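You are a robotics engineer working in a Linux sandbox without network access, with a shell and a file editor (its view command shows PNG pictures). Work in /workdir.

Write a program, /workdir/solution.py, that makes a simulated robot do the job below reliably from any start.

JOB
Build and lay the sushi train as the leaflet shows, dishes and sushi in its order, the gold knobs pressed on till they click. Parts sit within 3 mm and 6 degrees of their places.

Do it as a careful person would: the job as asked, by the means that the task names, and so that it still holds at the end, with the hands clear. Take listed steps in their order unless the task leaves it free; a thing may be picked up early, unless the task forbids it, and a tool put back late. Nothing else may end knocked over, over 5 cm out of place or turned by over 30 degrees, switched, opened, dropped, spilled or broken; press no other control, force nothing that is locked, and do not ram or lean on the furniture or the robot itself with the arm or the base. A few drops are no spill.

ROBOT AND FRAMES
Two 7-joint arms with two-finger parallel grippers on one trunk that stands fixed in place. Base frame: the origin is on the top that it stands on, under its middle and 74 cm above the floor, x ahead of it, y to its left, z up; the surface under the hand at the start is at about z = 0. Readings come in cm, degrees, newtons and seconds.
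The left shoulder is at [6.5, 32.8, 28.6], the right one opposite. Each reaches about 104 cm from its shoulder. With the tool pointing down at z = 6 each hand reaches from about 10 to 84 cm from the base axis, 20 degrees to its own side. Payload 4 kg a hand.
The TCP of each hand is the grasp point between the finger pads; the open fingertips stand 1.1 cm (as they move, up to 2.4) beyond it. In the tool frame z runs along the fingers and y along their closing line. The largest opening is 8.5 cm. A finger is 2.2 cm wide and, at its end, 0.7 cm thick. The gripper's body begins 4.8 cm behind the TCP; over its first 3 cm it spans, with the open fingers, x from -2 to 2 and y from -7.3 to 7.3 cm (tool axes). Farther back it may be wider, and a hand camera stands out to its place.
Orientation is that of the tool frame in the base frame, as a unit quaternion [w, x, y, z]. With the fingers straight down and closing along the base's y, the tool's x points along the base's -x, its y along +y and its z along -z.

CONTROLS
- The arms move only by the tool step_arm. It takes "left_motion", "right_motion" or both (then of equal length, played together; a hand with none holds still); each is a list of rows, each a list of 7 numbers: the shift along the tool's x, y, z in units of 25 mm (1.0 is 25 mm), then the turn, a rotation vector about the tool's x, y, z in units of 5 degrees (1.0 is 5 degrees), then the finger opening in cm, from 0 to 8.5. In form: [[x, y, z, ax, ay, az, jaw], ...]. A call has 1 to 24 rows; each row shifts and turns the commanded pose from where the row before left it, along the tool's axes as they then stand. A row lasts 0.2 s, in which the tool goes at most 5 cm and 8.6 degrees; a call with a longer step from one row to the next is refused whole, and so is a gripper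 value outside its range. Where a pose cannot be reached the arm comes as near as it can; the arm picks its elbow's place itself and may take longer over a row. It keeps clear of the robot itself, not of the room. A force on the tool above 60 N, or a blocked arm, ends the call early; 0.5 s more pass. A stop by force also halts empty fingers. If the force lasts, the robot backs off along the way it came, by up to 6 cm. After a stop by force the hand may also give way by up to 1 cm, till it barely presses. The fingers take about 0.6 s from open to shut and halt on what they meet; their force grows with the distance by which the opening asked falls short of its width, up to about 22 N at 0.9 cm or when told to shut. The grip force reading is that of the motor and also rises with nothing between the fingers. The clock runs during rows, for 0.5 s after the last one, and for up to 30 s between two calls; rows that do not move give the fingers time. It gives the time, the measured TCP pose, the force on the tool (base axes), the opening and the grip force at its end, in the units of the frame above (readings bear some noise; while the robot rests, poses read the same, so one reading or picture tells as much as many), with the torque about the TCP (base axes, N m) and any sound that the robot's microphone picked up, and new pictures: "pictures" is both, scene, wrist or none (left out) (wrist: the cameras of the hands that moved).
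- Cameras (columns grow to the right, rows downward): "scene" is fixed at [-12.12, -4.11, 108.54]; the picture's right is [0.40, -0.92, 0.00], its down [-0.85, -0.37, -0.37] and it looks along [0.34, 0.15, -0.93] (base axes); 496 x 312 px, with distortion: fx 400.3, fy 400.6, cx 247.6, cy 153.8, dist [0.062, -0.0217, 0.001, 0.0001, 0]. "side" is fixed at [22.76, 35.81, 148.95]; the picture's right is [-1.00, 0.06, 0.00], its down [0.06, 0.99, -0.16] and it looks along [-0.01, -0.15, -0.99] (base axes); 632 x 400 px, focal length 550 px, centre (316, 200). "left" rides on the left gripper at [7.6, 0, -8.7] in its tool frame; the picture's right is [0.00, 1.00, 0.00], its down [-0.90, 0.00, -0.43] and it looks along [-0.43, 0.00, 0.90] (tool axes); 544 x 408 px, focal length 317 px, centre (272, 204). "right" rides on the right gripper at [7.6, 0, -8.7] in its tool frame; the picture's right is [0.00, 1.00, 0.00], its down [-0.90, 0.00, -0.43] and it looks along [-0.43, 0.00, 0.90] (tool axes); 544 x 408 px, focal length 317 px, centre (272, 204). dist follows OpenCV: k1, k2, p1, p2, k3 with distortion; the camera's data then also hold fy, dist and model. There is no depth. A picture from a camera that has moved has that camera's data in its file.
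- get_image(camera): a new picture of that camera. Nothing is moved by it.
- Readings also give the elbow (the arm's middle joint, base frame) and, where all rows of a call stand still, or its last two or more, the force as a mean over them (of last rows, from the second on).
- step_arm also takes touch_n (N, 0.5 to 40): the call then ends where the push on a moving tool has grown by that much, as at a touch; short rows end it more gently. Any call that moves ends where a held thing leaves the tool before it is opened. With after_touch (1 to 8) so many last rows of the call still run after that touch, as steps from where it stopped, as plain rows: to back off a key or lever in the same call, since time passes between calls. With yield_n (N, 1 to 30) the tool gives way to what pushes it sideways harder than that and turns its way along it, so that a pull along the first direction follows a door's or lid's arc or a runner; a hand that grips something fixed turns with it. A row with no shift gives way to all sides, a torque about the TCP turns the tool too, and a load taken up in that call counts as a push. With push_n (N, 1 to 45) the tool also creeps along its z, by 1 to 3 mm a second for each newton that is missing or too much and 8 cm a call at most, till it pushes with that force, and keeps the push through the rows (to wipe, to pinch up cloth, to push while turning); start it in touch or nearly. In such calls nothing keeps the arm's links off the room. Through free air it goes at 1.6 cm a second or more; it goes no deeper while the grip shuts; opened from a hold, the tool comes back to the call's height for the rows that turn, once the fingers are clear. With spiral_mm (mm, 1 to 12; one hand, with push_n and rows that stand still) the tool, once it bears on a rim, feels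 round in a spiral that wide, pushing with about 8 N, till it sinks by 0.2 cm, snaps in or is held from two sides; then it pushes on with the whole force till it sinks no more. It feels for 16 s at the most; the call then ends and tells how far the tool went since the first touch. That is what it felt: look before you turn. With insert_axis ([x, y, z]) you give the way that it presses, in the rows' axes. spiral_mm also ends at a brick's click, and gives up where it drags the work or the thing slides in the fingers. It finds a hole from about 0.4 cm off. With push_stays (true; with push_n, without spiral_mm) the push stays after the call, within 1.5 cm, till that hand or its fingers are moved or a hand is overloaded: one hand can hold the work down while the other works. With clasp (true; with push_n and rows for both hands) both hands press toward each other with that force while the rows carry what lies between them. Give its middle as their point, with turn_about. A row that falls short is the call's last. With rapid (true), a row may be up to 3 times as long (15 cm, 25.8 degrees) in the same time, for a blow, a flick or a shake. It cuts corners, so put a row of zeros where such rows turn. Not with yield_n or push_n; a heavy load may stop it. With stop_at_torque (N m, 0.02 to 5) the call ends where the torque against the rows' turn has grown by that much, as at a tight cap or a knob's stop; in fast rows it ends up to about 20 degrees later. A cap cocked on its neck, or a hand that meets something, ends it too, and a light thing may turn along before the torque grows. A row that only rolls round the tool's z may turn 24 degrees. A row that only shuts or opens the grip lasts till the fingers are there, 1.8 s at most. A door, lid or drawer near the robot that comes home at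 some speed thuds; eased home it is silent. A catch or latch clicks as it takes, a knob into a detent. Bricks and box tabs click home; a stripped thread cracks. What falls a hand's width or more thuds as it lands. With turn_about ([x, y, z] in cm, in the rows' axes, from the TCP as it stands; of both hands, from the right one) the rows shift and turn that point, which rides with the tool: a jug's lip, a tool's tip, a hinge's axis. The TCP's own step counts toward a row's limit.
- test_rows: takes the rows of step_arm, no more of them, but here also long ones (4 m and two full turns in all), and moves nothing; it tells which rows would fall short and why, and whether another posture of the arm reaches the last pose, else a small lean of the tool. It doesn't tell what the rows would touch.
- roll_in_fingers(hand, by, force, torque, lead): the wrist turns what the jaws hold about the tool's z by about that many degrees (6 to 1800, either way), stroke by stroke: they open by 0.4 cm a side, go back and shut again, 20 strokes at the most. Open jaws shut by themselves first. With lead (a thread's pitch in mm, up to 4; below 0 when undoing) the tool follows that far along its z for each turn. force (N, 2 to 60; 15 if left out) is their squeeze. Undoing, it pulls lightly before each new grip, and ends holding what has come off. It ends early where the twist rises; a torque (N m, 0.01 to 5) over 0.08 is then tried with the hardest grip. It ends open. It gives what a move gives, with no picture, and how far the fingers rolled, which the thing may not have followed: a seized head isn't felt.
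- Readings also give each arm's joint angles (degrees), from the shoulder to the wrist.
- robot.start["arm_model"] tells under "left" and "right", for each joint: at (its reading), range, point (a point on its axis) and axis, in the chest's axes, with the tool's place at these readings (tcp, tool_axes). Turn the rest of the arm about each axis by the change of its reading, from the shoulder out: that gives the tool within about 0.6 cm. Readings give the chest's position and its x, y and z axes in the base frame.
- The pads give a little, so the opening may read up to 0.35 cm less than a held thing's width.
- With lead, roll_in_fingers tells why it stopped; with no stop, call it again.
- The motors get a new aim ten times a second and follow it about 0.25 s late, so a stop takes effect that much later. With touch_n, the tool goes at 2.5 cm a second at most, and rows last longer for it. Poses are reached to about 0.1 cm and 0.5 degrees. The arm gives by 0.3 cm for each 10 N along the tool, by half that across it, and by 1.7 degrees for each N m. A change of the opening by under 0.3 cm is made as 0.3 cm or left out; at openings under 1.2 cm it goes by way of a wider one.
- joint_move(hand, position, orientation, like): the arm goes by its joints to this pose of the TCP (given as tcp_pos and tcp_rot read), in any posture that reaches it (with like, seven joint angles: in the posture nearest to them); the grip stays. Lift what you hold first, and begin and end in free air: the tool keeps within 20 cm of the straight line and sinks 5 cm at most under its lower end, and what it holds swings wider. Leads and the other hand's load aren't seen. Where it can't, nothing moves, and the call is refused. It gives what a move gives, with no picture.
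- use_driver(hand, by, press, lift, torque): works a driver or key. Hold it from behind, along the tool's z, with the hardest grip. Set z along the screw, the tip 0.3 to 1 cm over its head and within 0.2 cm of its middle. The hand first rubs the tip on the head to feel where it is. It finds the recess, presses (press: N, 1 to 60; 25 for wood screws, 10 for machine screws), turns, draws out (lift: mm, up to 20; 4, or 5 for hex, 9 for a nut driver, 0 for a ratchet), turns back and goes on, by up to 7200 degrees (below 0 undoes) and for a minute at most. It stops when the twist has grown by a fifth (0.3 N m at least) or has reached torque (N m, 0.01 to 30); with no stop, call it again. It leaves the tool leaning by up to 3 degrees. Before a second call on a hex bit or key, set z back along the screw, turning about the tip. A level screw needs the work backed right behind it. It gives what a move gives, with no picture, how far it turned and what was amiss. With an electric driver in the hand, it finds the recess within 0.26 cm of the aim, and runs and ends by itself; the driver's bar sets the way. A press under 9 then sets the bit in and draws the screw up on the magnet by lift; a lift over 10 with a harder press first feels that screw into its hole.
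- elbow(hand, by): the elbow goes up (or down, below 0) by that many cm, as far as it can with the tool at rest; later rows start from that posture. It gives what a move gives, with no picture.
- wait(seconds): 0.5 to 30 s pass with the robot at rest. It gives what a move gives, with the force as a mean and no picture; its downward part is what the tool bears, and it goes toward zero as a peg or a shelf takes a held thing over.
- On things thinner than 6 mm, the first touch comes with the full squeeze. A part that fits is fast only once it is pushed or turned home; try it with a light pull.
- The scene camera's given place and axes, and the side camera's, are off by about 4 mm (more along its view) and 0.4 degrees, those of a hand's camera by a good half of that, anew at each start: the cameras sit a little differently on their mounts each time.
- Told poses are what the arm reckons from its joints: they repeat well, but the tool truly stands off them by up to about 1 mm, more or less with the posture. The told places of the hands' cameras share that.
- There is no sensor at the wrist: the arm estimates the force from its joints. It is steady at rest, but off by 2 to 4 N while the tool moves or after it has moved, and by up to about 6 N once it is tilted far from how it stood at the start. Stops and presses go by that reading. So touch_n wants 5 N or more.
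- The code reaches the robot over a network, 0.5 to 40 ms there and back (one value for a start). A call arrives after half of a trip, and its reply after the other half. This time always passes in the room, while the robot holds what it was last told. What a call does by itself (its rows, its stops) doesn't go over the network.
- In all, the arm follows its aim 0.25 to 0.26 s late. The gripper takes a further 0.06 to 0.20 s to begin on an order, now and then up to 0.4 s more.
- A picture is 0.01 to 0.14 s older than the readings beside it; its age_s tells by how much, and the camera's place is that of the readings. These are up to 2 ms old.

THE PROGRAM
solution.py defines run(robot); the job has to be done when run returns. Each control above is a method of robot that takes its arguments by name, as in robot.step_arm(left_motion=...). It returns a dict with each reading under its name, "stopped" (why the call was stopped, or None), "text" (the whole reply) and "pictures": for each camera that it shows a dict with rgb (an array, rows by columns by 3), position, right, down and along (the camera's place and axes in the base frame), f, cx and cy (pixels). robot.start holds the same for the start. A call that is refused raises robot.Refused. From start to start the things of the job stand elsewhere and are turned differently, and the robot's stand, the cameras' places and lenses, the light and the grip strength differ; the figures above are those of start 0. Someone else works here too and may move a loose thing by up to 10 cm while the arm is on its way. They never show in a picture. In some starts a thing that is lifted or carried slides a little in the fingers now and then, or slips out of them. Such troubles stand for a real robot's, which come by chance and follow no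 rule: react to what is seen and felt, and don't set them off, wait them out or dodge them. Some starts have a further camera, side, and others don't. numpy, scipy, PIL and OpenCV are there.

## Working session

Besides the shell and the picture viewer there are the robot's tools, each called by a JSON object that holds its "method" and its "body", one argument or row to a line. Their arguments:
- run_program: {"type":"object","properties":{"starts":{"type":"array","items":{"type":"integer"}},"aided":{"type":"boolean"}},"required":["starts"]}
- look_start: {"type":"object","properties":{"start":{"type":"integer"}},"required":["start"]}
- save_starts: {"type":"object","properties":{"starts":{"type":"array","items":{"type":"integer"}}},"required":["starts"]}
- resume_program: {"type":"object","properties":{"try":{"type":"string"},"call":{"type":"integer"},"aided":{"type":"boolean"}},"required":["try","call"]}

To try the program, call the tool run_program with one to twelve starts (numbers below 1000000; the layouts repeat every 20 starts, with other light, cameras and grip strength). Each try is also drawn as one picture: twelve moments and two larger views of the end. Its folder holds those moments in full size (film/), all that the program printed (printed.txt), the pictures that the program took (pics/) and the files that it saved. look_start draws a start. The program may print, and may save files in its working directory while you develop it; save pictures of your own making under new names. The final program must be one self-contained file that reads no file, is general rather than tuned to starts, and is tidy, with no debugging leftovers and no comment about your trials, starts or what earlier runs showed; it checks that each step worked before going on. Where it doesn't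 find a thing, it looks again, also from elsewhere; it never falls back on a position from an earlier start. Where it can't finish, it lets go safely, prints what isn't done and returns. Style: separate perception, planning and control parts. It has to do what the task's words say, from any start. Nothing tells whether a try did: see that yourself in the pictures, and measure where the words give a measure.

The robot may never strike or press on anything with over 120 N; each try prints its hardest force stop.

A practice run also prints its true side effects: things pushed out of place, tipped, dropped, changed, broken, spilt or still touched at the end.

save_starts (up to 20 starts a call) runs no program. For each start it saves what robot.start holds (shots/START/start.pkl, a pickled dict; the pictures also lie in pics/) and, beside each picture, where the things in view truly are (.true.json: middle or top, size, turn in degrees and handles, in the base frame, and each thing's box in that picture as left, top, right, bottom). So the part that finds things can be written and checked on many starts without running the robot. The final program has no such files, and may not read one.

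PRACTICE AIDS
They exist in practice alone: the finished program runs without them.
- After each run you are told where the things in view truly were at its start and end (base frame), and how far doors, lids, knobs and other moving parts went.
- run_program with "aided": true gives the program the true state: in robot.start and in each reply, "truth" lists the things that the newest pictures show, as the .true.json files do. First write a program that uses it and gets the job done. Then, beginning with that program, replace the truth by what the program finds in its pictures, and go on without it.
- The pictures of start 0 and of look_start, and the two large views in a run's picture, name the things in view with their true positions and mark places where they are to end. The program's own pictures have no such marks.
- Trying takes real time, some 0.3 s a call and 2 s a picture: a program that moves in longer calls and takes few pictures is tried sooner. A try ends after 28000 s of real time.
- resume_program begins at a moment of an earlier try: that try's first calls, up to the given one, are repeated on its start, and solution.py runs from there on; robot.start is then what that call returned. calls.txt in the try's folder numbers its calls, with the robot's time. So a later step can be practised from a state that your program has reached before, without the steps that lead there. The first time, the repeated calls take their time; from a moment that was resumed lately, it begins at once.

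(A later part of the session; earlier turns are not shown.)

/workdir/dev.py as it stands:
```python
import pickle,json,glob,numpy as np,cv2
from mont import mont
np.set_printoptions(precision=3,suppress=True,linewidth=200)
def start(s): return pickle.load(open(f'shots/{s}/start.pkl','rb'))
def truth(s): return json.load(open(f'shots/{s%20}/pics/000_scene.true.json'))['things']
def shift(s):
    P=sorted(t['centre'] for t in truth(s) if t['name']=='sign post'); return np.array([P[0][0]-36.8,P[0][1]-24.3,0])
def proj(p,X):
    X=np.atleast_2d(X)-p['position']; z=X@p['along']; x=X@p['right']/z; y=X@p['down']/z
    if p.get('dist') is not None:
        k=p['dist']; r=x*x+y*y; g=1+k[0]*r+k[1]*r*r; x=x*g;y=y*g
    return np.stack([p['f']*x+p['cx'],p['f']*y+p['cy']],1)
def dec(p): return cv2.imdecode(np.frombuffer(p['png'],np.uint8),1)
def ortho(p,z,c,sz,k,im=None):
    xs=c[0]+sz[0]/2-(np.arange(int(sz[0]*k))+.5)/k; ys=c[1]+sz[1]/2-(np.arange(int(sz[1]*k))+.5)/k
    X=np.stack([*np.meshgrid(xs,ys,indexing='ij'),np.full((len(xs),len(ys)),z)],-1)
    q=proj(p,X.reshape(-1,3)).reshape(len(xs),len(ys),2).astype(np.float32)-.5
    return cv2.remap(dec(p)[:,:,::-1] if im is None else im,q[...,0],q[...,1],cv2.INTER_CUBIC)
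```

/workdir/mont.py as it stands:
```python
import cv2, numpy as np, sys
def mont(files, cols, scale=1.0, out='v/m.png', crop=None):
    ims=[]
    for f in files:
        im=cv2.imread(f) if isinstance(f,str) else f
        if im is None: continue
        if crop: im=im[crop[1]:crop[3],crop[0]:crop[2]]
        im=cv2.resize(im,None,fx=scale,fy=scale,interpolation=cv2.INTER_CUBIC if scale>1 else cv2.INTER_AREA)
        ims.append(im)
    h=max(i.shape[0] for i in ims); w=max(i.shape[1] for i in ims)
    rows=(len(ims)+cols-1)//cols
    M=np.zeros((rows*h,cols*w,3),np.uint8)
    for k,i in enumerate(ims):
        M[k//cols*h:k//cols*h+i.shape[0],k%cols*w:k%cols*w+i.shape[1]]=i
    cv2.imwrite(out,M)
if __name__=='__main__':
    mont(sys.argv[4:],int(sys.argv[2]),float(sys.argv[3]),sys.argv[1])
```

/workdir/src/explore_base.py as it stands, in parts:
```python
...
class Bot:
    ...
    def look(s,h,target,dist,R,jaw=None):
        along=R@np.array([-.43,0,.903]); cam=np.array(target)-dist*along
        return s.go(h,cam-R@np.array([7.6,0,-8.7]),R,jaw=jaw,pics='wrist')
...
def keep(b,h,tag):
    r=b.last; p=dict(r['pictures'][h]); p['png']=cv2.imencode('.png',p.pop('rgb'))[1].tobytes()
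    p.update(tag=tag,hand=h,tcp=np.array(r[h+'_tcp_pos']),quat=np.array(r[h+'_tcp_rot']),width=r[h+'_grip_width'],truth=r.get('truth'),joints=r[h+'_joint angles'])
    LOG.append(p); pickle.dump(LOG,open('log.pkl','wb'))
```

View /workdir/v/m.png

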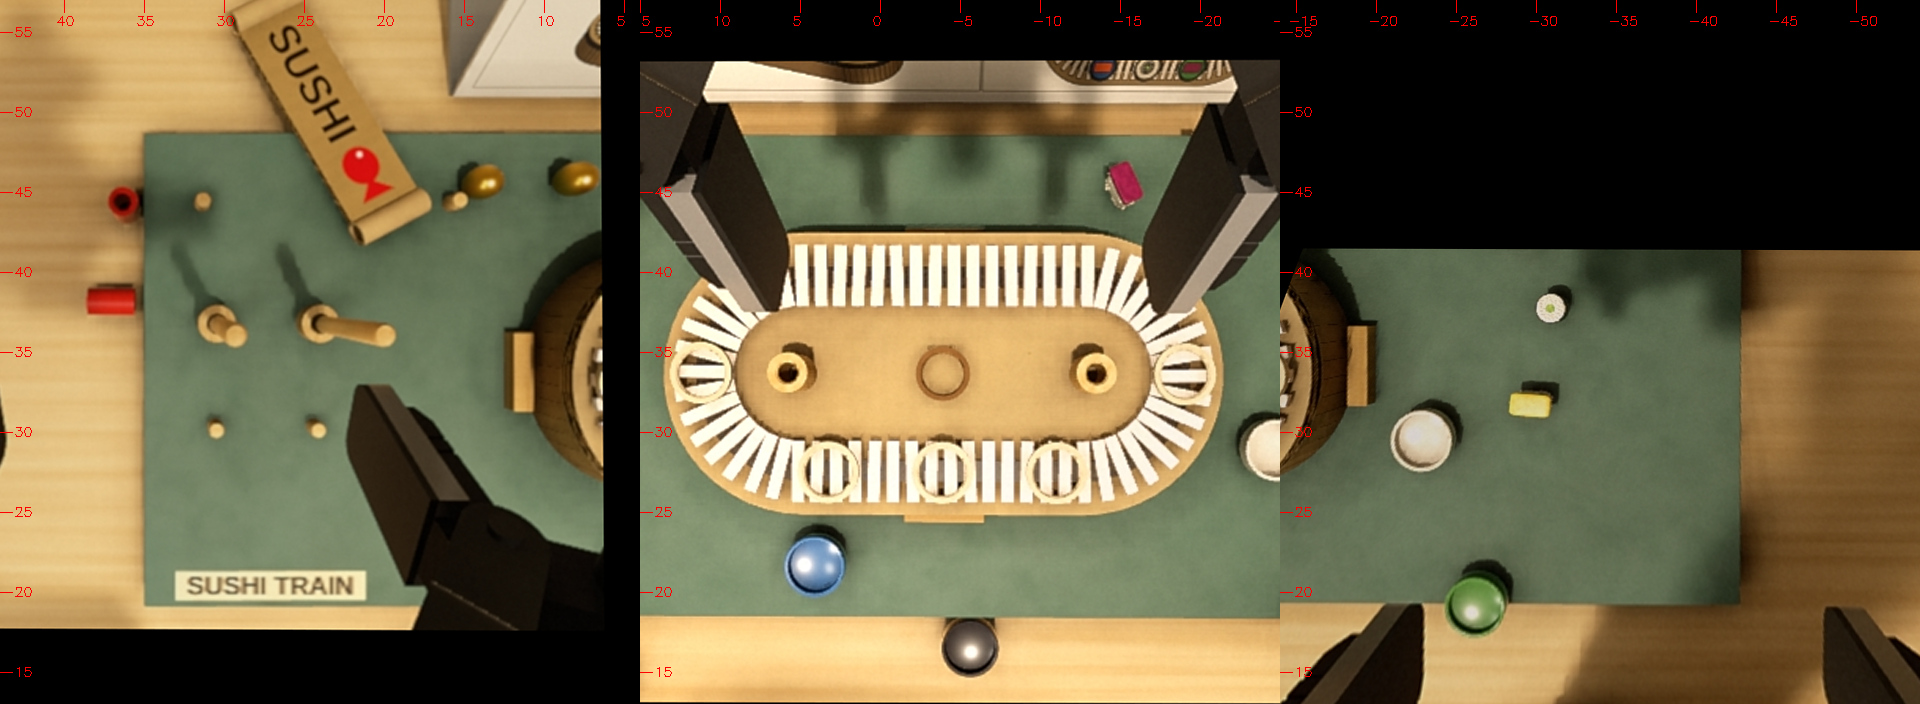

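View /workdir/v/m2.png

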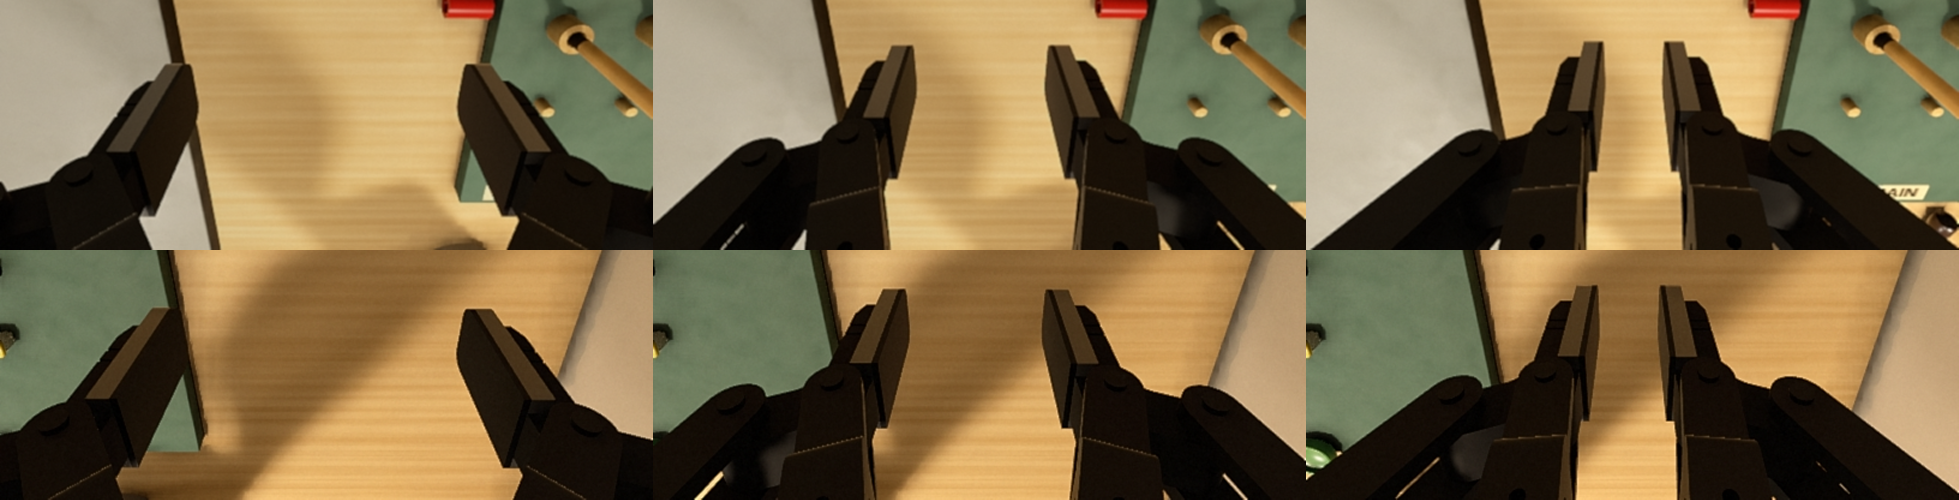

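```bash
cd /workdir
cat > fing.py <<'E'
from dev import *
from scipy.spatial.transform import Rotation as Rot
from scipy.optimize import least_squares
from scipy.ndimage import map_coordinates
def q2R(q): return Rot.from_quat([*q[1:],q[0]]).as_matrix()
L=pickle.load(open('runs/003_start0/log.pkl','rb'))
for p in L[:28:3]:
    R=q2R(p['quat']); C=np.stack([p['right'],p['down'],p['along']],1); print(R.T@(p['position']-p['tcp']),Rot.from_matrix(R.T@C).as_euler('zyx',degrees=True))
a=np.radians(25.5); C0=np.array([[0,1,0],[-np.cos(a),0,-np.sin(a)],[-np.sin(a),0,np.cos(a)]]).T
def tip(w): return 1.1+np.sqrt(5.75**2-(w/2-.55)**2)-4.4
def model(w,g):
    hw,dy,dz,th,dzi=g; t=tip(w)+dz; y=w/2+dy; P=[];T=[];N=[]
    for s in(-1,1):
        for u in np.linspace(.2,.55,4): P.append([hw,s*(y+u),t]);T.append([0,1,0]);N.append([0,0,1])
        for u in np.linspace(-.8,.8,9): P.append([u,s*y,t+dzi]);T.append([1,0,0]);N.append([0,-s,0])
        for u in np.linspace(.4,3.3,14): P.append([-hw,s*y,t-u]);T.append([0,0,1]);N.append([0,-s,0])
        for u in np.linspace(.2,.7,4): P.append([hw,s*(y+th),t-u]);T.append([0,0,1]);N.append([0,s,0])
    return map(np.array,(P,T,N))
def cam(c):
    C=C0@Rot.from_rotvec(np.radians(c[3:])).as_matrix(); return dict(position=np.array([7.6,0,-8.62])+c[:3],right=C[:,0],down=C[:,1],along=C[:,2],f=316.7,cx=272,cy=204)
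def measure(im,pc,P,T,N,w):
    q=proj(pc,P); t=proj(pc,P+.01*T)-q; t/=np.linalg.norm(t,axis=1)[:,None]; n=np.stack([t[:,1],-t[:,0]],1)
    n*=np.sign(((proj(pc,P+.01*N)-q)*n).sum(1))[:,None]
    s=np.arange(-w,w+.01,.25); U=q[:,None]+s[:,None]*n[:,None]
    f=map_coordinates(im,[U[...,1]-.5,U[...,0]-.5],order=1)
    gr=np.gradient(f,axis=1)*4; i=gr[:,1:-1].argmax(1)+1; r=np.arange(len(i)); a,b,c=gr[r,i-1],gr[r,i],gr[r,i+1]
    off=s[i]+.25*np.clip(.5*(a-c)/(a-2*b+c-1e-9),-.5,.5)
    return q+off[:,None]*n,n,(b>.01)&(i>1)&(i<len(s)-2)
sets=[]
for s in(0,3,13):
    L=pickle.load(open(f'runs/004_start{s}/log.pkl','rb'))
    for h in('left','right'): sets.append([p for p in L if p['tag']=='finger' and p['hand']==h])
ims=[[cv2.GaussianBlur((dec(p)/255.).mean(2)**GAMMA,(0,0),.7) for p in S] for S in sets for GAMMA in [float(__import__('sys').argv[1])]]
x=np.r_[1.1,0,0,.75,0,np.zeros(36)]
for it,w in enumerate((12,8,5,3,2,2)):
    M=[[measure(im,cam(c),*model(p['width'],x[:5]),w) for p,im in zip(S,I)] for S,I,c in zip(sets,ims,x[5:].reshape(-1,6))]
    def res(x,split=False):
        o=[((proj(cam(c),next(model(p['width'],x[:5])))-t)*n).sum(1)*ok for S,m,c in zip(sets,M,x[5:].reshape(-1,6)) for p,(t,n,ok) in zip(S,m)]
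        if split: return np.array(o)
        return np.r_[np.concatenate(o),(x[5:].reshape(-1,6)/[.2,.2,.2,.2,.2,.2]).ravel()*.7,(x[:5]-[1.1,0,0,.75,0])*[300,10,300,10,10] ]
    x=least_squares(res,x,loss='soft_l1',f_scale=.5).x
print(x[:5]); print(x[5:].reshape(-1,6)); r=res(x,True); print(np.abs(r).mean()); print(r.reshape(6,3,2,-1).mean((0,2)).round(1))
p=sets[1][0]; R=q2R(p['quat']); C=np.stack([p['right'],p['down'],p['along']],1); print('BA says',R.T@(p['position']+C@[0.074,0.076,-0.168]-p['tcp'])-[7.6,0,-8.62])
E
python3 fing.py 1.0
```

```text
[ 7.592 -0.031 -8.633] [ 90.203 -25.382   0.052]
[ 7.628 -0.053 -8.66 ] [ 90.129 -25.353  -0.102]
[ 7.672  0.005 -8.63 ] [ 90.162 -25.587  -0.068]
[ 7.567  0.064 -8.659] [ 90.22  -25.513   0.075]
[ 7.65  -0.034 -8.67 ] [ 90.222 -25.417   0.044]
[ 7.655 -0.064 -8.667] [ 90.074 -25.373   0.068]
[ 7.615 -0.021 -8.611] [ 90.211 -25.359  -0.008]
[ 7.651 -0.039 -8.643] [ 90.143 -25.428  -0.012]
[ 7.622  0.072 -8.639] [ 90.186 -25.516   0.005]
[ 7.608  0.074 -8.646] [ 90.262 -25.564   0.015]
[ 1.099  0.011 -0.     0.638  0.386]
[[-0.115  0.323  0.548  0.455 -0.022 -0.226]
 [ 0.076 -0.042  0.049 -0.138 -0.008 -0.045]
 [-0.171 -0.002  0.581  0.123  0.063  0.224]
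 [ 0.095 -0.041  0.483  0.012  0.043 -0.303]
 [ 0.009 -0.058  0.203  0.118  0.041 -0.021]
 [-0.381  0.116  0.484  0.058  0.016 -0.129]]
0.27104091916550754
[[ 0.3  0.  -0.1 -0.2  0.3 -0.1 -0.1 -0.2 -0.1 -0.1 -0.1 -0.2  0.5  0.  -0.1 -0.  -0.   0.   0.   0.1 -0.   0.   0.1  0.  -0.  -0.  -0.1  0.2  0.1  0.1  0.1]
 [ 0.   0.   0.   0.   0.2 -0.1  0.1 -0.1  0.  -0.1 -0.1  0.   0.5  0.1  0.1  0.1  0.1  0.   0.1  0.1  0.   0.  -0.1 -0.1  0.   0.1  0.2 -0.  -0.  -0.1 -0.1]
 [ 0.1  0.1  0.1  0.1 -0.3 -0.2 -0.2  0.2 -0.  -0.  -0.2  0.1  0.5 -0.2 -0.2 -0.1 -0.1 -0.1 -0.1 -0.2 -0.1 -0.1 -0.2 -0.1 -0.1  0.2  0.  -0.   0.1 -0.1  0.1]]
BA says [-0.082  0.124 -0.204]
```

```bash
cd /workdir; cat >> fing.py <<'E'
o=[]
for k,j in((1,0),(1,2),(3,0),(5,1)):
    p=sets[k][j]; im=cv2.resize(((dec(p)[:,:,::-1]/255.)**.6*255).astype(np.uint8),None,fx=4,fy=4,interpolation=cv2.INTER_CUBIC)
    Q=proj(cam(x[5:].reshape(-1,6)[k]),next(model(p['width'],x[:5])))
    for q in Q: cv2.circle(im,(int(q[0]*4*16-8),int(q[1]*4*16-8)),24,(255,0,0),-1,16,4)
    u=int(Q[31:,0].min()*4)-40; o.append(im[880:1600,u:u+440])
mont(o,4,1,'v/m.png')
E
python3 fing.py 1.0 >/dev/null
```

```text
(no output)
```

View /workdir/v/m.png

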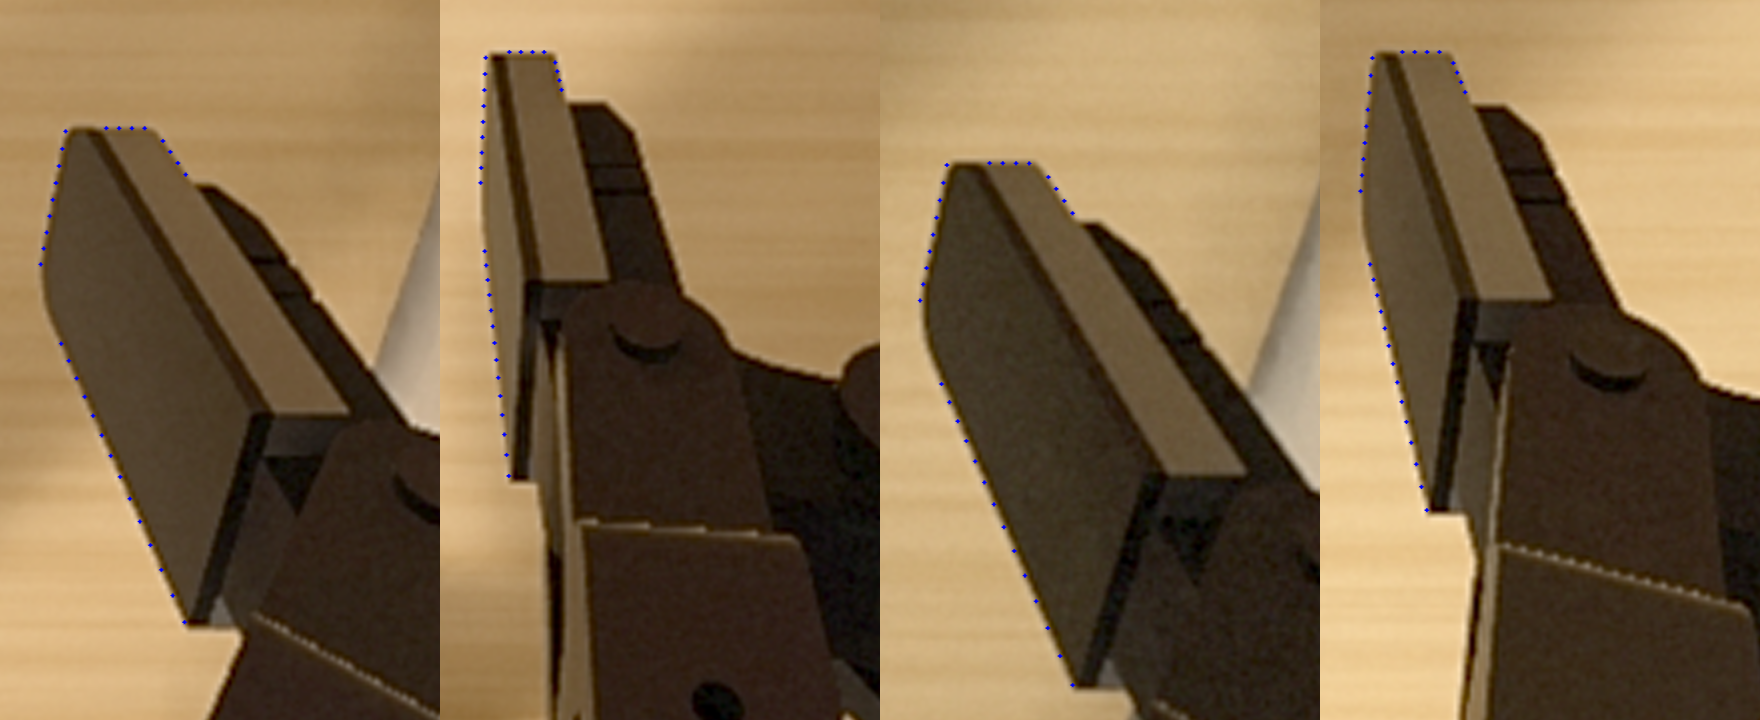

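{"method": "save_starts", "body": {
  "starts": [20,21,22,23,24,25,26,27,28,29,30,31,32,33,34,35,36,37,38,39]
}}

```text
shots/20: start.pkl, pics/000_scene.true.json, pics/000_right.true.json, pics/000_left.true.json, pics/000_side.true.json
shots/21: start.pkl, pics/000_scene.true.json, pics/000_right.true.json, pics/000_left.true.json, pics/000_side.true.json
shots/22: start.pkl, pics/000_scene.true.json, pics/000_right.true.json, pics/000_left.true.json, pics/000_side.true.json
shots/23: start.pkl, pics/000_scene.true.json, pics/000_right.true.json, pics/000_left.true.json, pics/000_side.true.json
shots/24: start.pkl, pics/000_scene.true.json, pics/000_right.true.json, pics/000_left.true.json, pics/000_side.true.json
shots/25: start.pkl, pics/000_scene.true.json, pics/000_right.true.json, pics/000_left.true.json, pics/000_side.true.json
shots/26: start.pkl, pics/000_scene.true.json, pics/000_right.true.json, pics/000_left.true.json, pics/000_side.true.json
shots/27: start.pkl, pics/000_scene.true.json, pics/000_right.true.json, pics/000_left.true.json, pics/000_side.true.json
shots/28: start.pkl, pics/000_scene.true.json, pics/000_right.true.json, pics/000_left.true.json, pics/000_side.true.json
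shots/29: start.pkl, pics/000_scene.true.json, pics/000_right.true.json, pics/000_left.true.json, pics/000_side.true.json
shots/30: start.pkl, pics/000_scene.true.json, pics/000_right.true.json, pics/000_left.true.json, pics/000_side.true.json
shots/31: start.pkl, pics/000_scene.true.json, pics/000_right.true.json, pics/000_left.true.json, pics/000_side.true.json
shots/32: start.pkl, pics/000_scene.true.json, pics/000_right.true.json, pics/000_left.true.json, pics/000_side.true.json
shots/33: start.pkl, pics/000_scene.true.json, pics/000_right.true.json, pics/000_left.true.json, pics/000_side.true.json
shots/34: start.pkl, pics/000_scene.true.json, pics/000_right.true.json, pics/000_left.true.json, pics/000_side.true.json
shots/35: start.pkl, pics/000_scene.true.json, pics/000_right.true.json, pics/000_left.true.json, pics/000_side.true.json
shots/36: start.pkl, pics/000_scene.true.json, pics/000_right.true.json, pics/000_left.true.json, pics/000_side.true.json
shots/37: start.pkl, pics/000_scene.true.json, pics/000_right.true.json, pics/000_left.true.json, pics/000_side.true.json
shots/38: start.pkl, pics/000_scene.true.json, pics/000_right.true.json, pics/000_left.true.json, pics/000_side.true.json
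shots/39: start.pkl, pics/000_scene.true.json, pics/000_right.true.json, pics/000_left.true.json, pics/000_side.true.json
```

```bash
cd /workdir; python3 - <<'E'
s=open('fing.py').read()
s=s[:s.index("L=pickle.load(open('runs/003")]+s[s.index("a=np.radians(25.5)"):s.index("sets=[]")]
a=s.index("def model"); b=s.index("def cam")
s=s[:a]+'''def model(w,g):
    hw,dy,dz,th,r,ln=g; t=tip(w)+dz; y=w/2+dy; P=[];T=[];N=[]
    a=np.arctan2(7.6-hw,8.62+t)
    for s in(-1,1):
        for u in np.linspace(.2,.5,4): P.append([hw-r+r*np.sin(a),s*(y+u),t-r+r*np.cos(a)] if 0 else [hw-r+r*np.cos(a),s*(y+u),t-r+r*np.sin(a)]);T.append([0,1,0]);N.append([0,0,1])
        for u in np.linspace(-.6,.6,7): P.append([u,s*y,t]);T.append([1,0,0]);N.append([0,-s,0])
        for u in np.linspace(.6,3.3,12): P.append([-hw,s*y,t-u]);T.append([0,0,1]);N.append([0,-s,0])
        for u in np.linspace(.4,.8,3): P.append([hw,s*(y+th),t-u]);T.append([0,0,1]);N.append([0,s,0])
        for u in np.linspace(.22,.5,4): P.append([hw,s*(y+u),t-ln]);T.append([0,1,0]);N.append([0,0,1])
    return map(np.array,(P,T,N))
'''+s[b:]
s+='''
sets=[]
for s in(0,3,13):
    L=pickle.load(open(f'runs/004_start{s}/log.pkl','rb'))
    for h in('left','right'): sets.append([dict(p,rgb=dec(p)) for p in L if p['tag']=='finger' and p['hand']==h])
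for s in range(40):
    d=start(s)
    for h in('left','right'): sets.append([dict(d['pictures'][h],width=d[h+'_grip_width'])])
ims=[[cv2.GaussianBlur((p['rgb']/255.).mean(2),(0,0),.7) for p in S] for S in sets]
g=np.array([1.1,0,0,.65,.3,3.75]); C=np.zeros((len(sets),6)); SG=np.array([.2,.2,.2,.2,.2,.2])
for it,w in enumerate((14,10,6,4,3,2,2,2)):
    H=np.diag([1e4,100,100,100,10,10.]); rhs=-H@(g-[1.1,0,0,.65,.3,3.75]); keep=[];err=[]
    for k,(S,I) in enumerate(zip(sets,ims)):
        M=[measure(im,cam(C[k]),*model(p['width'],g),w) for p,im in zip(S,I)]
        def res(x): return np.concatenate([((proj(cam(x[6:]),next(model(p['width'],x[:6])))-t)*n).sum(1)*ok for p,(t,n,ok) in zip(S,M)])
        x=np.r_[g,C[k]]; f=res(x); J=np.stack([(res(x+1e-5*e)-f)*1e5 for e in np.eye(12)],1); wt=1/(1+(f/(w/5))**2)/.4**2
        A=J.T@(J*wt[:,None]); bb=-J.T@(wt*f); A[6:,6:]+=np.diag(1/SG**2); bb[6:]-=C[k]/SG**2
        Ai=np.linalg.inv(A[6:,6:]); keep.append((Ai,A[6:,:6],bb[6:])); err.append(np.median(np.abs(f)))
        if it>3 and err[-1]<.4: H+=A[:6,:6]-A[:6,6:]@Ai@A[6:,:6]; rhs+=bb[:6]-A[:6,6:]@Ai@bb[6:]
    dg=np.linalg.solve(H,rhs); g=g+dg
    for k,(Ai,B,b) in enumerate(keep): C[k]+=Ai@(b-B@dg)
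err=np.array(err); print(g); print(C[:6]); print(C[6:14]); ok=err<.4; print(ok.mean(),np.median(err)); 
print(C[6::2][ok[6::2]].mean(0),C[7::2][ok[7::2]].mean(0),C[ok].std(0))
'''
open('fing.py','w').write(s)
E
python3 fing.py
```

```text
[1.088 0.011 0.042 0.649 0.476 3.734]
[[-0.103  0.328  0.204  0.48  -0.027 -0.182]
 [ 0.086 -0.041 -0.306 -0.099 -0.008 -0.048]
 [-0.182 -0.004  0.205  0.284  0.086  0.246]
 [ 0.101 -0.04   0.136  0.067  0.037 -0.31 ]
 [-0.013 -0.046 -0.186  0.353  0.016  0.072]
 [-0.354  0.115  0.157 -0.037  0.009 -0.153]]
[[-0.047  0.339  0.251  0.004 -0.099 -0.205]
 [ 0.095 -0.065 -0.288 -0.206  0.055 -0.153]
 [ 0.159 -0.056 -0.222 -0.067  0.006 -0.145]
 [-0.183 -0.214 -0.166 -0.002 -0.053  0.041]
 [ 0.051 -0.048 -0.395 -0.07  -0.081  0.19 ]
 [-0.38  -0.1    0.375  0.028  0.054 -0.027]
 [-0.172 -0.005  0.218  0.164  0.069  0.241]
 [ 0.113  0.006  0.166 -0.119 -0.169 -0.238]]
1.0 0.12501019666416002
[-0.034  0.051 -0.034  0.003 -0.005  0.055] [-0.076  0.008  0.024 -0.046 -0.01  -0.   ] [0.168 0.135 0.277 0.136 0.083 0.155]
```

```bash
cd /workdir
python3 - <<'E'
from dev import *
from scipy.spatial.transform import Rotation as Rot
from scipy.optimize import least_squares
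def q2R(q): return Rot.from_quat([*q[1:],q[0]]).as_matrix()
a=np.radians(25.5); C0=np.array([[0,1,0],[-np.cos(a),0,-np.sin(a)],[-np.sin(a),0,np.cos(a)]]).T
for f in('003_start0','004_start0','004_start3','004_start13'):
  L0=pickle.load(open(f'runs/{f}/log.pkl','rb'))[:28]
  for h in('left','right'):
    L=[p for p in L0 if p['hand']==h]
    if not L: continue
    Cs=[np.stack([p['right'],p['down'],p['along']],1) for p in L]
    def res(x): return np.concatenate([np.r_[p['position']-p['tcp']-q2R(p['quat'])@x[:3]-x[3:6], 0.2*np.degrees(Rot.from_matrix(C@(Rot.from_rotvec(np.radians(x[9:12])).as_matrix()@q2R(p['quat'])@C0@Rot.from_rotvec(np.radians(x[6:9])).as_matrix()).T).as_rotvec())] for p,C in zip(L,Cs)]+[x[5:6]*.3,x[11:12]*.1])
    r=least_squares(res,np.zeros(12)); print(f,h,r.x,r.fun[:-2].reshape(-1,6).std(0)*[1,1,1,5,5,5])
E
```

```text
003_start0 right [ 7.563 -0.002 -8.679 -0.079 -0.043 -0.033  0.031 -0.016  0.056  0.044  0.056 -0.087] [0.014 0.016 0.019 0.053 0.04  0.044]
004_start0 left [ 7.534 -0.017 -8.66  -0.037 -0.062 -0.082  0.067 -0.031  0.051  0.063  0.116 -0.092] [0.01  0.01  0.013 0.029 0.03  0.052]
004_start0 right [ 7.573  0.016 -8.699 -0.064 -0.036 -0.053  0.014 -0.033  0.104  0.032  0.091 -0.063] [0.008 0.006 0.007 0.015 0.037 0.022]
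004_start3 left [ 7.554 -0.003 -8.671  0.056 -0.062 -0.125  0.056 -0.023  0.022 -0.011  0.064 -0.009] [0.007 0.013 0.01  0.025 0.027 0.031]
004_start3 right [ 7.563 -0.021 -8.626  0.084 -0.08   0.016  0.017 -0.018  0.066  0.015  0.038  0.026] [0.007 0.016 0.006 0.027 0.042 0.047]
004_start13 left [ 7.592  0.019 -8.707  0.     0.082 -0.16  -0.004 -0.05  -0.029 -0.028 -0.018 -0.029] [0.018 0.01  0.019 0.026 0.039 0.046]
004_start13 right [ 7.561 -0.003 -8.684  0.043  0.093 -0.056  0.026 -0.022  0.061 -0.003 -0.001  0.062] [0.009 0.009 0.015 0.037 0.017 0.051]
```

```bash
cd /workdir
python3 - <<'E'
from dev import *
from scipy.optimize import least_squares
P='runs/002_start0/pics/'
def cam(n): return {k:np.array(v) for k,v in json.load(open(P+f'{n:03d}_right.json')).items()}
# corners read off the montage (pixel in the 180-turned picture, cropped by 100 rows, x1.2)
def px(u,v,col,row): return (544-(u-col*653)/1.2, 408-((v-row*370)/1.2+100))
C={'BL':[(11,px(106,702,0,1)),(15,px(93,932,0,2))],'BR':[(12,px(1778,957,2,2))],'TL':[(7,px(89,8,0,0))],'TR':[(4,px(1810,27,2,0))]}
def corners(x):
    c,s=np.cos(x[2]),np.sin(x[2]); R=np.array([[c,-s,0],[s,c,0],[0,0,1]]); w,h,a=x[3:6]; up=np.array([np.cos(a),0,np.sin(a)])*h
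    return {k:R@(np.array([0,sy*w/2,x[6]])+t*up)+[x[0],x[1],0] for k,sy,t in(('BL',1,0),('BR',-1,0),('TL',1,1),('TR',-1,1))}
r=least_squares(lambda x:np.concatenate([proj(cam(n),corners(x)[k])[0]-uv for k,v in C.items() for n,uv in v]),[51,5,0,36,30,1,0]); print(r.x,np.degrees(r.x[[2,5]]),r.fun)
o=[]
for s in range(20):
    p=start(s)['pictures']['right']; sh=shift(s); im=np.ascontiguousarray(ortho(p,0,sh[:2]+[52,-4],(12,60),8,p['rgb'][:,:,::-1])); im[48,:]=(0,0,255); im[:,240]=(0,0,255); im[:,80]=im[:,400]=(255,0,0); o.append(im)
mont(o,4,1,'v/m.png')
o=[]
for s,c in((1,'side'),(12,'side'),(10,'side'),(5,'side'),(2,'scene')):
    p=start(s)['pictures'][c]; im=np.ascontiguousarray(p['rgb'][:,:,::-1])
    for a,b,col in(([0,0,0],[0,0,12],(0,0,255)),([8,0,11],[-8,0,11],(0,255,0)),([0,0,12],[-14,0,110],(255,0,255))):
        for u in proj(p,np.linspace(a,b,9)): cv2.circle(im,(int(u[0]),int(u[1])),1,col,-1)
    u=proj(p,[0,0,22])[0].astype(int); im=cv2.copyMakeBorder(im,200,200,200,200,0); o.append(im[u[1]+80:u[1]+320,u[0]+105:u[0]+295])
mont(o,5,2,'v/m2.png')
E
```

```text
[52.69   4.824 -0.054 42.136 30.058  1.043  0.217] [-3.118 59.77 ] [-0.452  0.063 -0.198 -0.335 -1.128  0.195  0.537  1.987  1.076 -1.798]
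```

View /workdir/v/m.png

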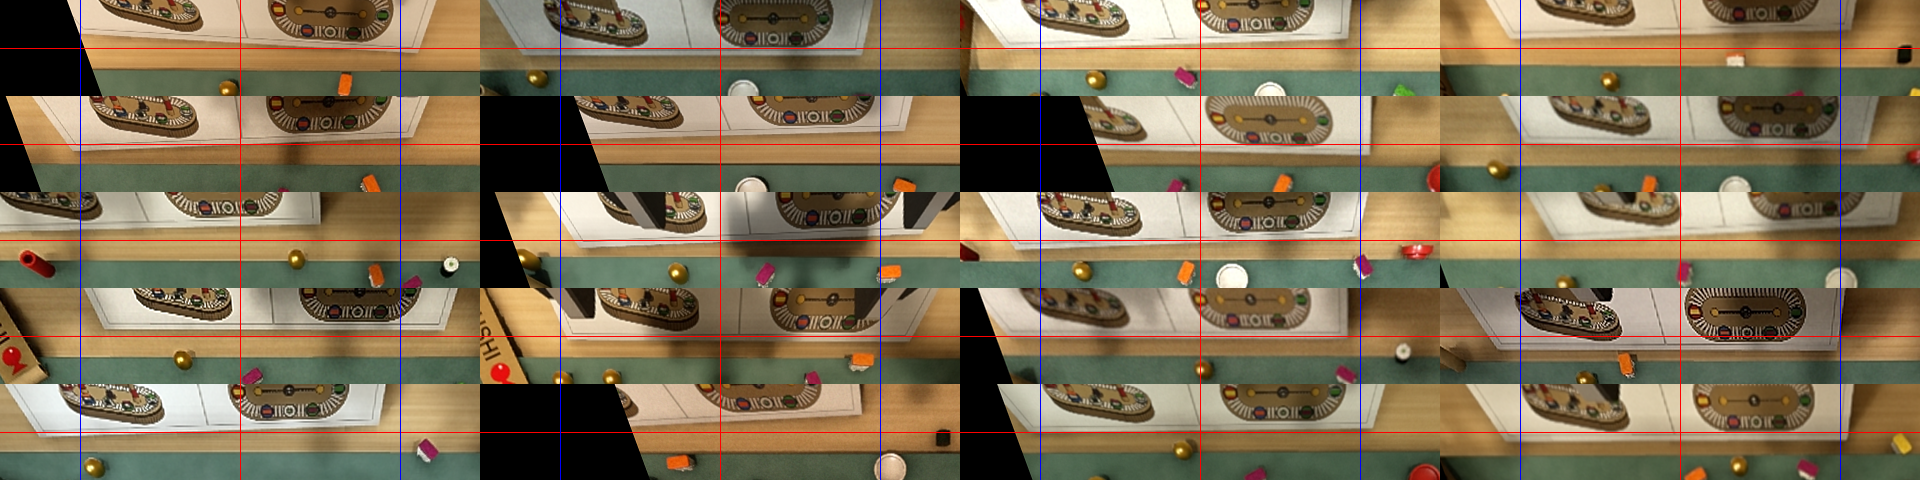

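View /workdir/v/m2.png

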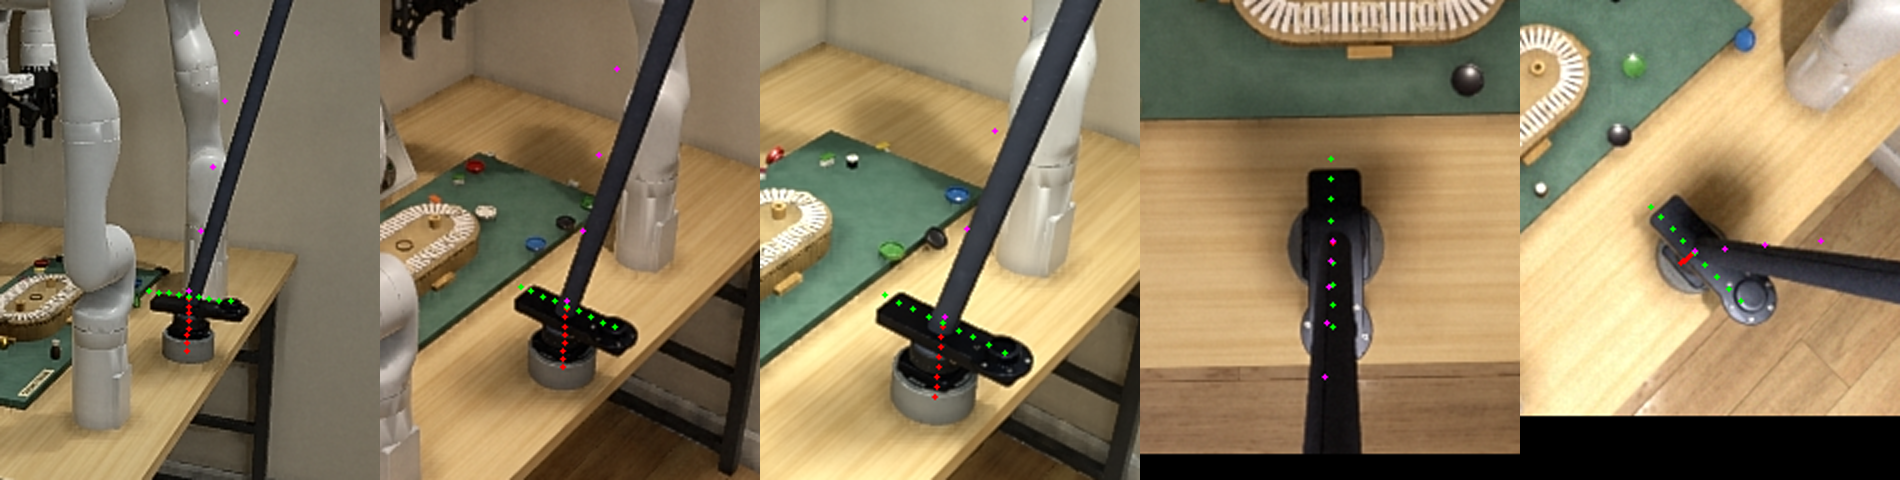

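```bash
cd /workdir
mkdir -p old; mv src/explore_base.py src/kin.py old/
cat > build.sh <<'E'
#!/bin/bash
cd /workdir; python3 - "$@" <<'P'
import glob,sys
files=sorted(glob.glob('src/[0-9]*.py'))+sys.argv[1:]
open('solution.py','w').write('\n\n\n'.join(open(f).read().strip('\n') for f in files)+'\n')
P
python3 -c "import solution"
E
chmod +x build.sh
cat > src/00_head.py <<'E'
"""Build and lay the sushi train as its leaflet shows.

Lengths are in cm and angles in degrees; a pose is a 4 x 4 matrix in the robot's base frame.
The parts of this file: geometry, models, perception, planning, control and the job itself.
"""
from collections import namedtuple
from functools import lru_cache
from itertools import product

import cv2
import numpy as np
from scipy.optimize import least_squares
from scipy.spatial.transform import Rotation


class Setback(Exception):
    """A step did not work out; it may be tried again after a new look."""
E
cat > src/10_geometry.py <<'E'
# ======================================================================================
# Geometry
# ======================================================================================

EX, EY, EZ = np.eye(3)


def unit(vector):
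    vector = np.asarray(vector, float)
    return vector / np.maximum(np.linalg.norm(vector, axis=-1, keepdims=True), 1e-12)


def shift(x=0.0, y=0.0, z=0.0):
    """Pose(s) of a pure translation."""
    x, y, z = np.broadcast_arrays(x, y, z)
    pose = np.zeros(x.shape + (4, 4)) + np.eye(4)
    pose[..., :3, 3] = np.stack([x, y, z], -1)
    return pose


def spin(vector):
    """Pose(s) of a pure rotation by a rotation vector."""
    vector = np.asarray(vector, float)
    pose = np.zeros(vector.shape[:-1] + (4, 4)) + np.eye(4)
    matrices = Rotation.from_rotvec(np.radians(vector.reshape(-1, 3))).as_matrix()
    pose[..., :3, :3] = matrices.reshape(vector.shape[:-1] + (3, 3))
    return pose


def turn(axis, angle):
    """Pose(s) of a rotation about the x, y or z axis."""
    angle = np.radians(angle)
    i, j = {'x': (1, 2), 'y': (2, 0), 'z': (0, 1)}[axis]
    pose = np.zeros(np.shape(angle) + (4, 4)) + np.eye(4)
    pose[..., i, i] = pose[..., j, j] = np.cos(angle)
    pose[..., j, i], pose[..., i, j] = np.sin(angle), -np.sin(angle)
    return pose


def inverse(pose):
    return np.linalg.inv(pose)


def origin(pose):
    return pose[..., :3, 3]


def moved_to(pose, point):
    pose = pose.copy()
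    pose[..., :3, 3] = point
    return pose


def raised(pose, height):
    return shift(z=height) @ pose


def apply(pose, points):
    """Points (n x 3, or a single one) carried by the pose(s)."""
    points = np.asarray(points, float)
    if points.ndim == 1:
        return pose[..., :3, :3] @ points + origin(pose)
    return points @ np.swapaxes(pose[..., :3, :3], -1, -2) + origin(pose)[..., None, :]


def rotation_between(start, end):
    """Rotation vector, in the axes of start, that turns start into end."""
    return np.degrees(Rotation.from_matrix(start[:3, :3].T @ end[:3, :3]).as_rotvec())


def distance(first, second):
    return np.linalg.norm(origin(first) - origin(second), axis=-1)


def tilt_of(pose):
    return np.degrees(np.arccos(np.clip(pose[..., 2, 2], -1, 1)))


def heading_of(vector):
    return np.degrees(np.arctan2(vector[..., 1], vector[..., 0]))


def wrap(angle, period=360.0):
    return (angle + period / 2) % period - period / 2


def circle(radius, height, count=32, centre=(0.0, 0.0)):
    angles = np.arange(count) * 2 * np.pi / count
    return np.stack([centre[0] + radius * np.cos(angles), centre[1] + radius * np.sin(angles),
                     np.full(count, float(height))], 1)


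Solid = namedtuple('Solid', 'pose half radius')
Solid.__doc__ = """A box with these half sizes, grown by a radius in its x-y plane."""


def box(pose, half_x, half_y, half_z):
    return Solid(pose, np.array([half_x, half_y, half_z], float), 0.0)


def cylinder(x, y, radius, bottom, top, half_y=0.0):
    """An upright cylinder, or with half_y an oval prism."""
    return Solid(shift(x, y, (bottom + top) / 2), np.array([0, half_y, (top - bottom) / 2]), radius)


def placed(pose, solids):
    return [solid._replace(pose=pose @ solid.pose) for solid in solids]


def solid_corners(solid):
    """Points whose convex hull is the solid."""
    corners = np.unique(np.array(list(product((-1, 1), repeat=3))) * solid.half, axis=0)
    if solid.radius:
        corners = (corners[:, None] + circle(solid.radius, 0, 24)).reshape(-1, 3)
    return apply(solid.pose, corners)


def solid_distance(solid, points):
    """Signed distance of points from the solid."""
    local = np.abs((points - origin(solid.pose)) @ solid.pose[:3, :3]) - solid.half
    x, y, z = local[..., 0], local[..., 1], local[..., 2]
    side = np.hypot(np.maximum(x, 0), np.maximum(y, 0)) + np.minimum(np.maximum(x, y), 0) - solid.radius
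    return np.hypot(np.maximum(side, 0), np.maximum(z, 0)) + np.minimum(np.maximum(side, z), 0)


def clearance(solids, centres, radii=0.0, horizon=6.0):
    """Least gap, up to the horizon, between the solids and each set of spheres (... x n x 3)."""
    gap = np.full(centres.shape[:-2], horizon)
    flat = centres.reshape(-1, 3)
    low, high = flat.min(0), flat.max(0)
    reach = np.max(radii) + horizon
    for solid in solids:
        extent = np.abs(solid.pose[:3, :3]) @ (solid.half + [solid.radius, solid.radius, 0]) + reach
        if (origin(solid.pose) - extent < high).all() and (origin(solid.pose) + extent > low).all():
            gap = np.minimum(gap, (solid_distance(solid, centres) - radii).min(-1))
    return gap
E
cat > src/20_robot_model.py <<'E'
# ======================================================================================
# Models: the robot
# ======================================================================================

HANDS = ('left', 'right')
SIDE = {'left': 1, 'right': -1}
UPPER_ARM, FOREARM, WRIST_TO_TCP = 42.08, 31.43, 30.95
JOINT_LOW = np.array([-170, -120, -170, 12, -168, -112, -167])
JOINT_HIGH = np.array([170, 120, 170, 142.5, 168, 112, 167])
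DOWN = turn('y', 180)
OPEN = 8.5
PAD_HALF_WIDTH, PAD_LENGTH, PAD_THICKNESS, PAD_CORNER = 1.09, 3.73, 0.65, 0.48
CAMERA_MOUNT = shift(7.56, 0, -8.65) @ turn('y', -25.5) @ turn('z', 90)
TRUNK = [cylinder(0, 0, 6.0, 0, 11), box(shift(-2.5, 0, 10), 10.5, 3.4, 2.5),
         box(shift(-13, 0, 60) @ turn('y', -15), 3.5, 3.5, 52),
         cylinder(6, 33, 6.0, 0, 33), cylinder(6, -33, 6.0, 0, 33)]


def shoulder(hand):
    return np.array([6.0, 33.0 * SIDE[hand], 28.59])


def fingertip(opening):
    """How far the fingertips stand beyond the TCP."""
    return np.sqrt(5.75 ** 2 - (opening / 2 - 0.55) ** 2) - 3.3


@lru_cache(maxsize=None)
def finger_spheres(opening):
    """Rows of x, y, z and radius that cover the fingers and their links, in the tool frame."""
    tip, inner = fingertip(opening), opening / 2
    rows = [(x, inner + y, tip, 0.0) for x in (-1.1, 0, 1.1) for y in (0, 0.7)]
    rows += [(x, inner + 0.35, tip - z, 0.36) for x in (-0.75, 0, 0.75) for z in (0.37, 1.0, 1.7, 2.4, 3.2)]
    rows += [(0, inner + 0.7, tip - z, 0.65) for z in (1.7, 2.6, 3.5)]
    rows += [(x, inner + y, tip - z, 0.8) for x in (-1.15, 0, 1.15) for y, z in ((0.8, 4.45), (2.5, 5.1))]
    knuckle = np.array([5.5 + 0.085 * opening, -6.35 - 0.28 * opening])
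    links = (knuckle, (knuckle + [inner + 2.5, tip - 5.1]) / 2, ((inner + 2.1) / 2, (tip - 12.2) / 2))
    rows += [(x, y, z, 1.1) for x in (-0.9, 0.9) for y, z in links]
    rows = np.array(rows)
    return np.vstack([rows, rows * [1, -1, 1, 1]])


HAND_BODY = np.array(
    [(x, y, -8.3, 2.0) for x in (-1.3, 1.3) for y in (-2.3, 0, 2.3)]
    + [(0, 0, -11.5, 4.0)] + [(0, 0, z, 4.7) for z in (-16, -20, -24, -28, -31)]
    + [(8.1 + x, y, -9.8 + x * 0.48, 1.55) for x in (-0.9, 0.9) for y in (-1, 1)]
    + [(5.8, 0, -12.2, 1.6)] + [(6, y, -18, 2.6) for y in (-2.3, 0, 2.3)])


def hand_spheres(opening):
    return np.vstack([finger_spheres(round(float(opening), 1)), HAND_BODY])


def forward_kinematics(hand, joints):
    """Elbow, wrist and tool pose for joint angles (... x 7)."""
    q = np.moveaxis(np.asarray(joints, float), -1, 0)
    s = SIDE[hand]
    elbow = shift(*shoulder(hand)) @ turn('z', -s * q[0]) @ turn('y', q[1]) @ shift(z=UPPER_ARM)
    wrist = elbow @ turn('z', s * q[2]) @ turn('y', q[3]) @ shift(z=FOREARM)
    tool = wrist @ turn('z', s * q[4]) @ turn('y', q[5]) @ turn('z', s * q[6] + 180) @ shift(z=WRIST_TO_TCP)
    return origin(elbow), origin(wrist), tool


def zyz_angles(rotation, sign):
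    middle = sign * np.arccos(np.clip(rotation[..., 2, 2], -1, 1))
    first = np.arctan2(sign * rotation[..., 1, 2], sign * rotation[..., 0, 2])
    last = np.arctan2(sign * rotation[..., 2, 1], -sign * rotation[..., 2, 0])
    return np.degrees([first, middle, last])


def inverse_kinematics(hand, tool, swivel):
    """Joint angles for tool pose(s), the elbow swung from its highest place by swivel; NaN if out of reach."""
    s = SIDE[hand]
    span = apply(tool, [0, 0, -WRIST_TO_TCP]) - shoulder(hand)
    length = np.linalg.norm(span, axis=-1, keepdims=True)
    cosine = (length[..., 0] ** 2 - UPPER_ARM ** 2 - FOREARM ** 2) / (2 * UPPER_ARM * FOREARM)
    bend = np.degrees(np.arccos(np.clip(cosine, -0.999, 0.999)))
    line = span / length
    up = unit(EZ - line[..., 2:] * line)
    along = np.clip((length ** 2 + UPPER_ARM ** 2 - FOREARM ** 2) / (2 * length), -UPPER_ARM + 1, UPPER_ARM - 1e-3)
    angle = np.radians(swivel + 0.01)[..., None]
    elbow = along * line + np.sqrt(UPPER_ARM ** 2 - along ** 2) * (
        np.cos(angle) * up + np.sin(angle) * np.cross(line, up))
    z_axis = unit(elbow)
    y_axis = unit(np.cross(z_axis, span - elbow))
    upper = np.stack([np.cross(y_axis, z_axis), y_axis, z_axis], -1)
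    a = zyz_angles(upper, np.where(upper[..., 2, 0] <= 0, 1, -1))
    lower = upper @ turn('y', bend)[..., :3, :3]
    b = zyz_angles(np.swapaxes(lower, -1, -2) @ (tool @ turn('z', 180))[..., :3, :3], 1)
    joints = np.stack(np.broadcast_arrays(-s * a[0], a[1], s * a[2], bend, s * b[0], b[1], s * b[2]), -1)
    joints[((joints < JOINT_LOW) | (joints > JOINT_HIGH)).any(-1)] = np.nan
    return joints


def limb_centres(hand, elbow, wrist):
    """Centres of spheres, 5 cm in radius, along the upper arm and the forearm."""
    steps = np.array([0.25, 0.45, 0.65, 0.85, 1.0])[:, None]
    elbow, wrist = elbow[..., None, :], wrist[..., None, :]
    return np.concatenate([shoulder(hand) + steps * (elbow - shoulder(hand)),
                           elbow + steps[:-1] * (wrist - elbow)], -2)
E
```

```text
(no output)
```

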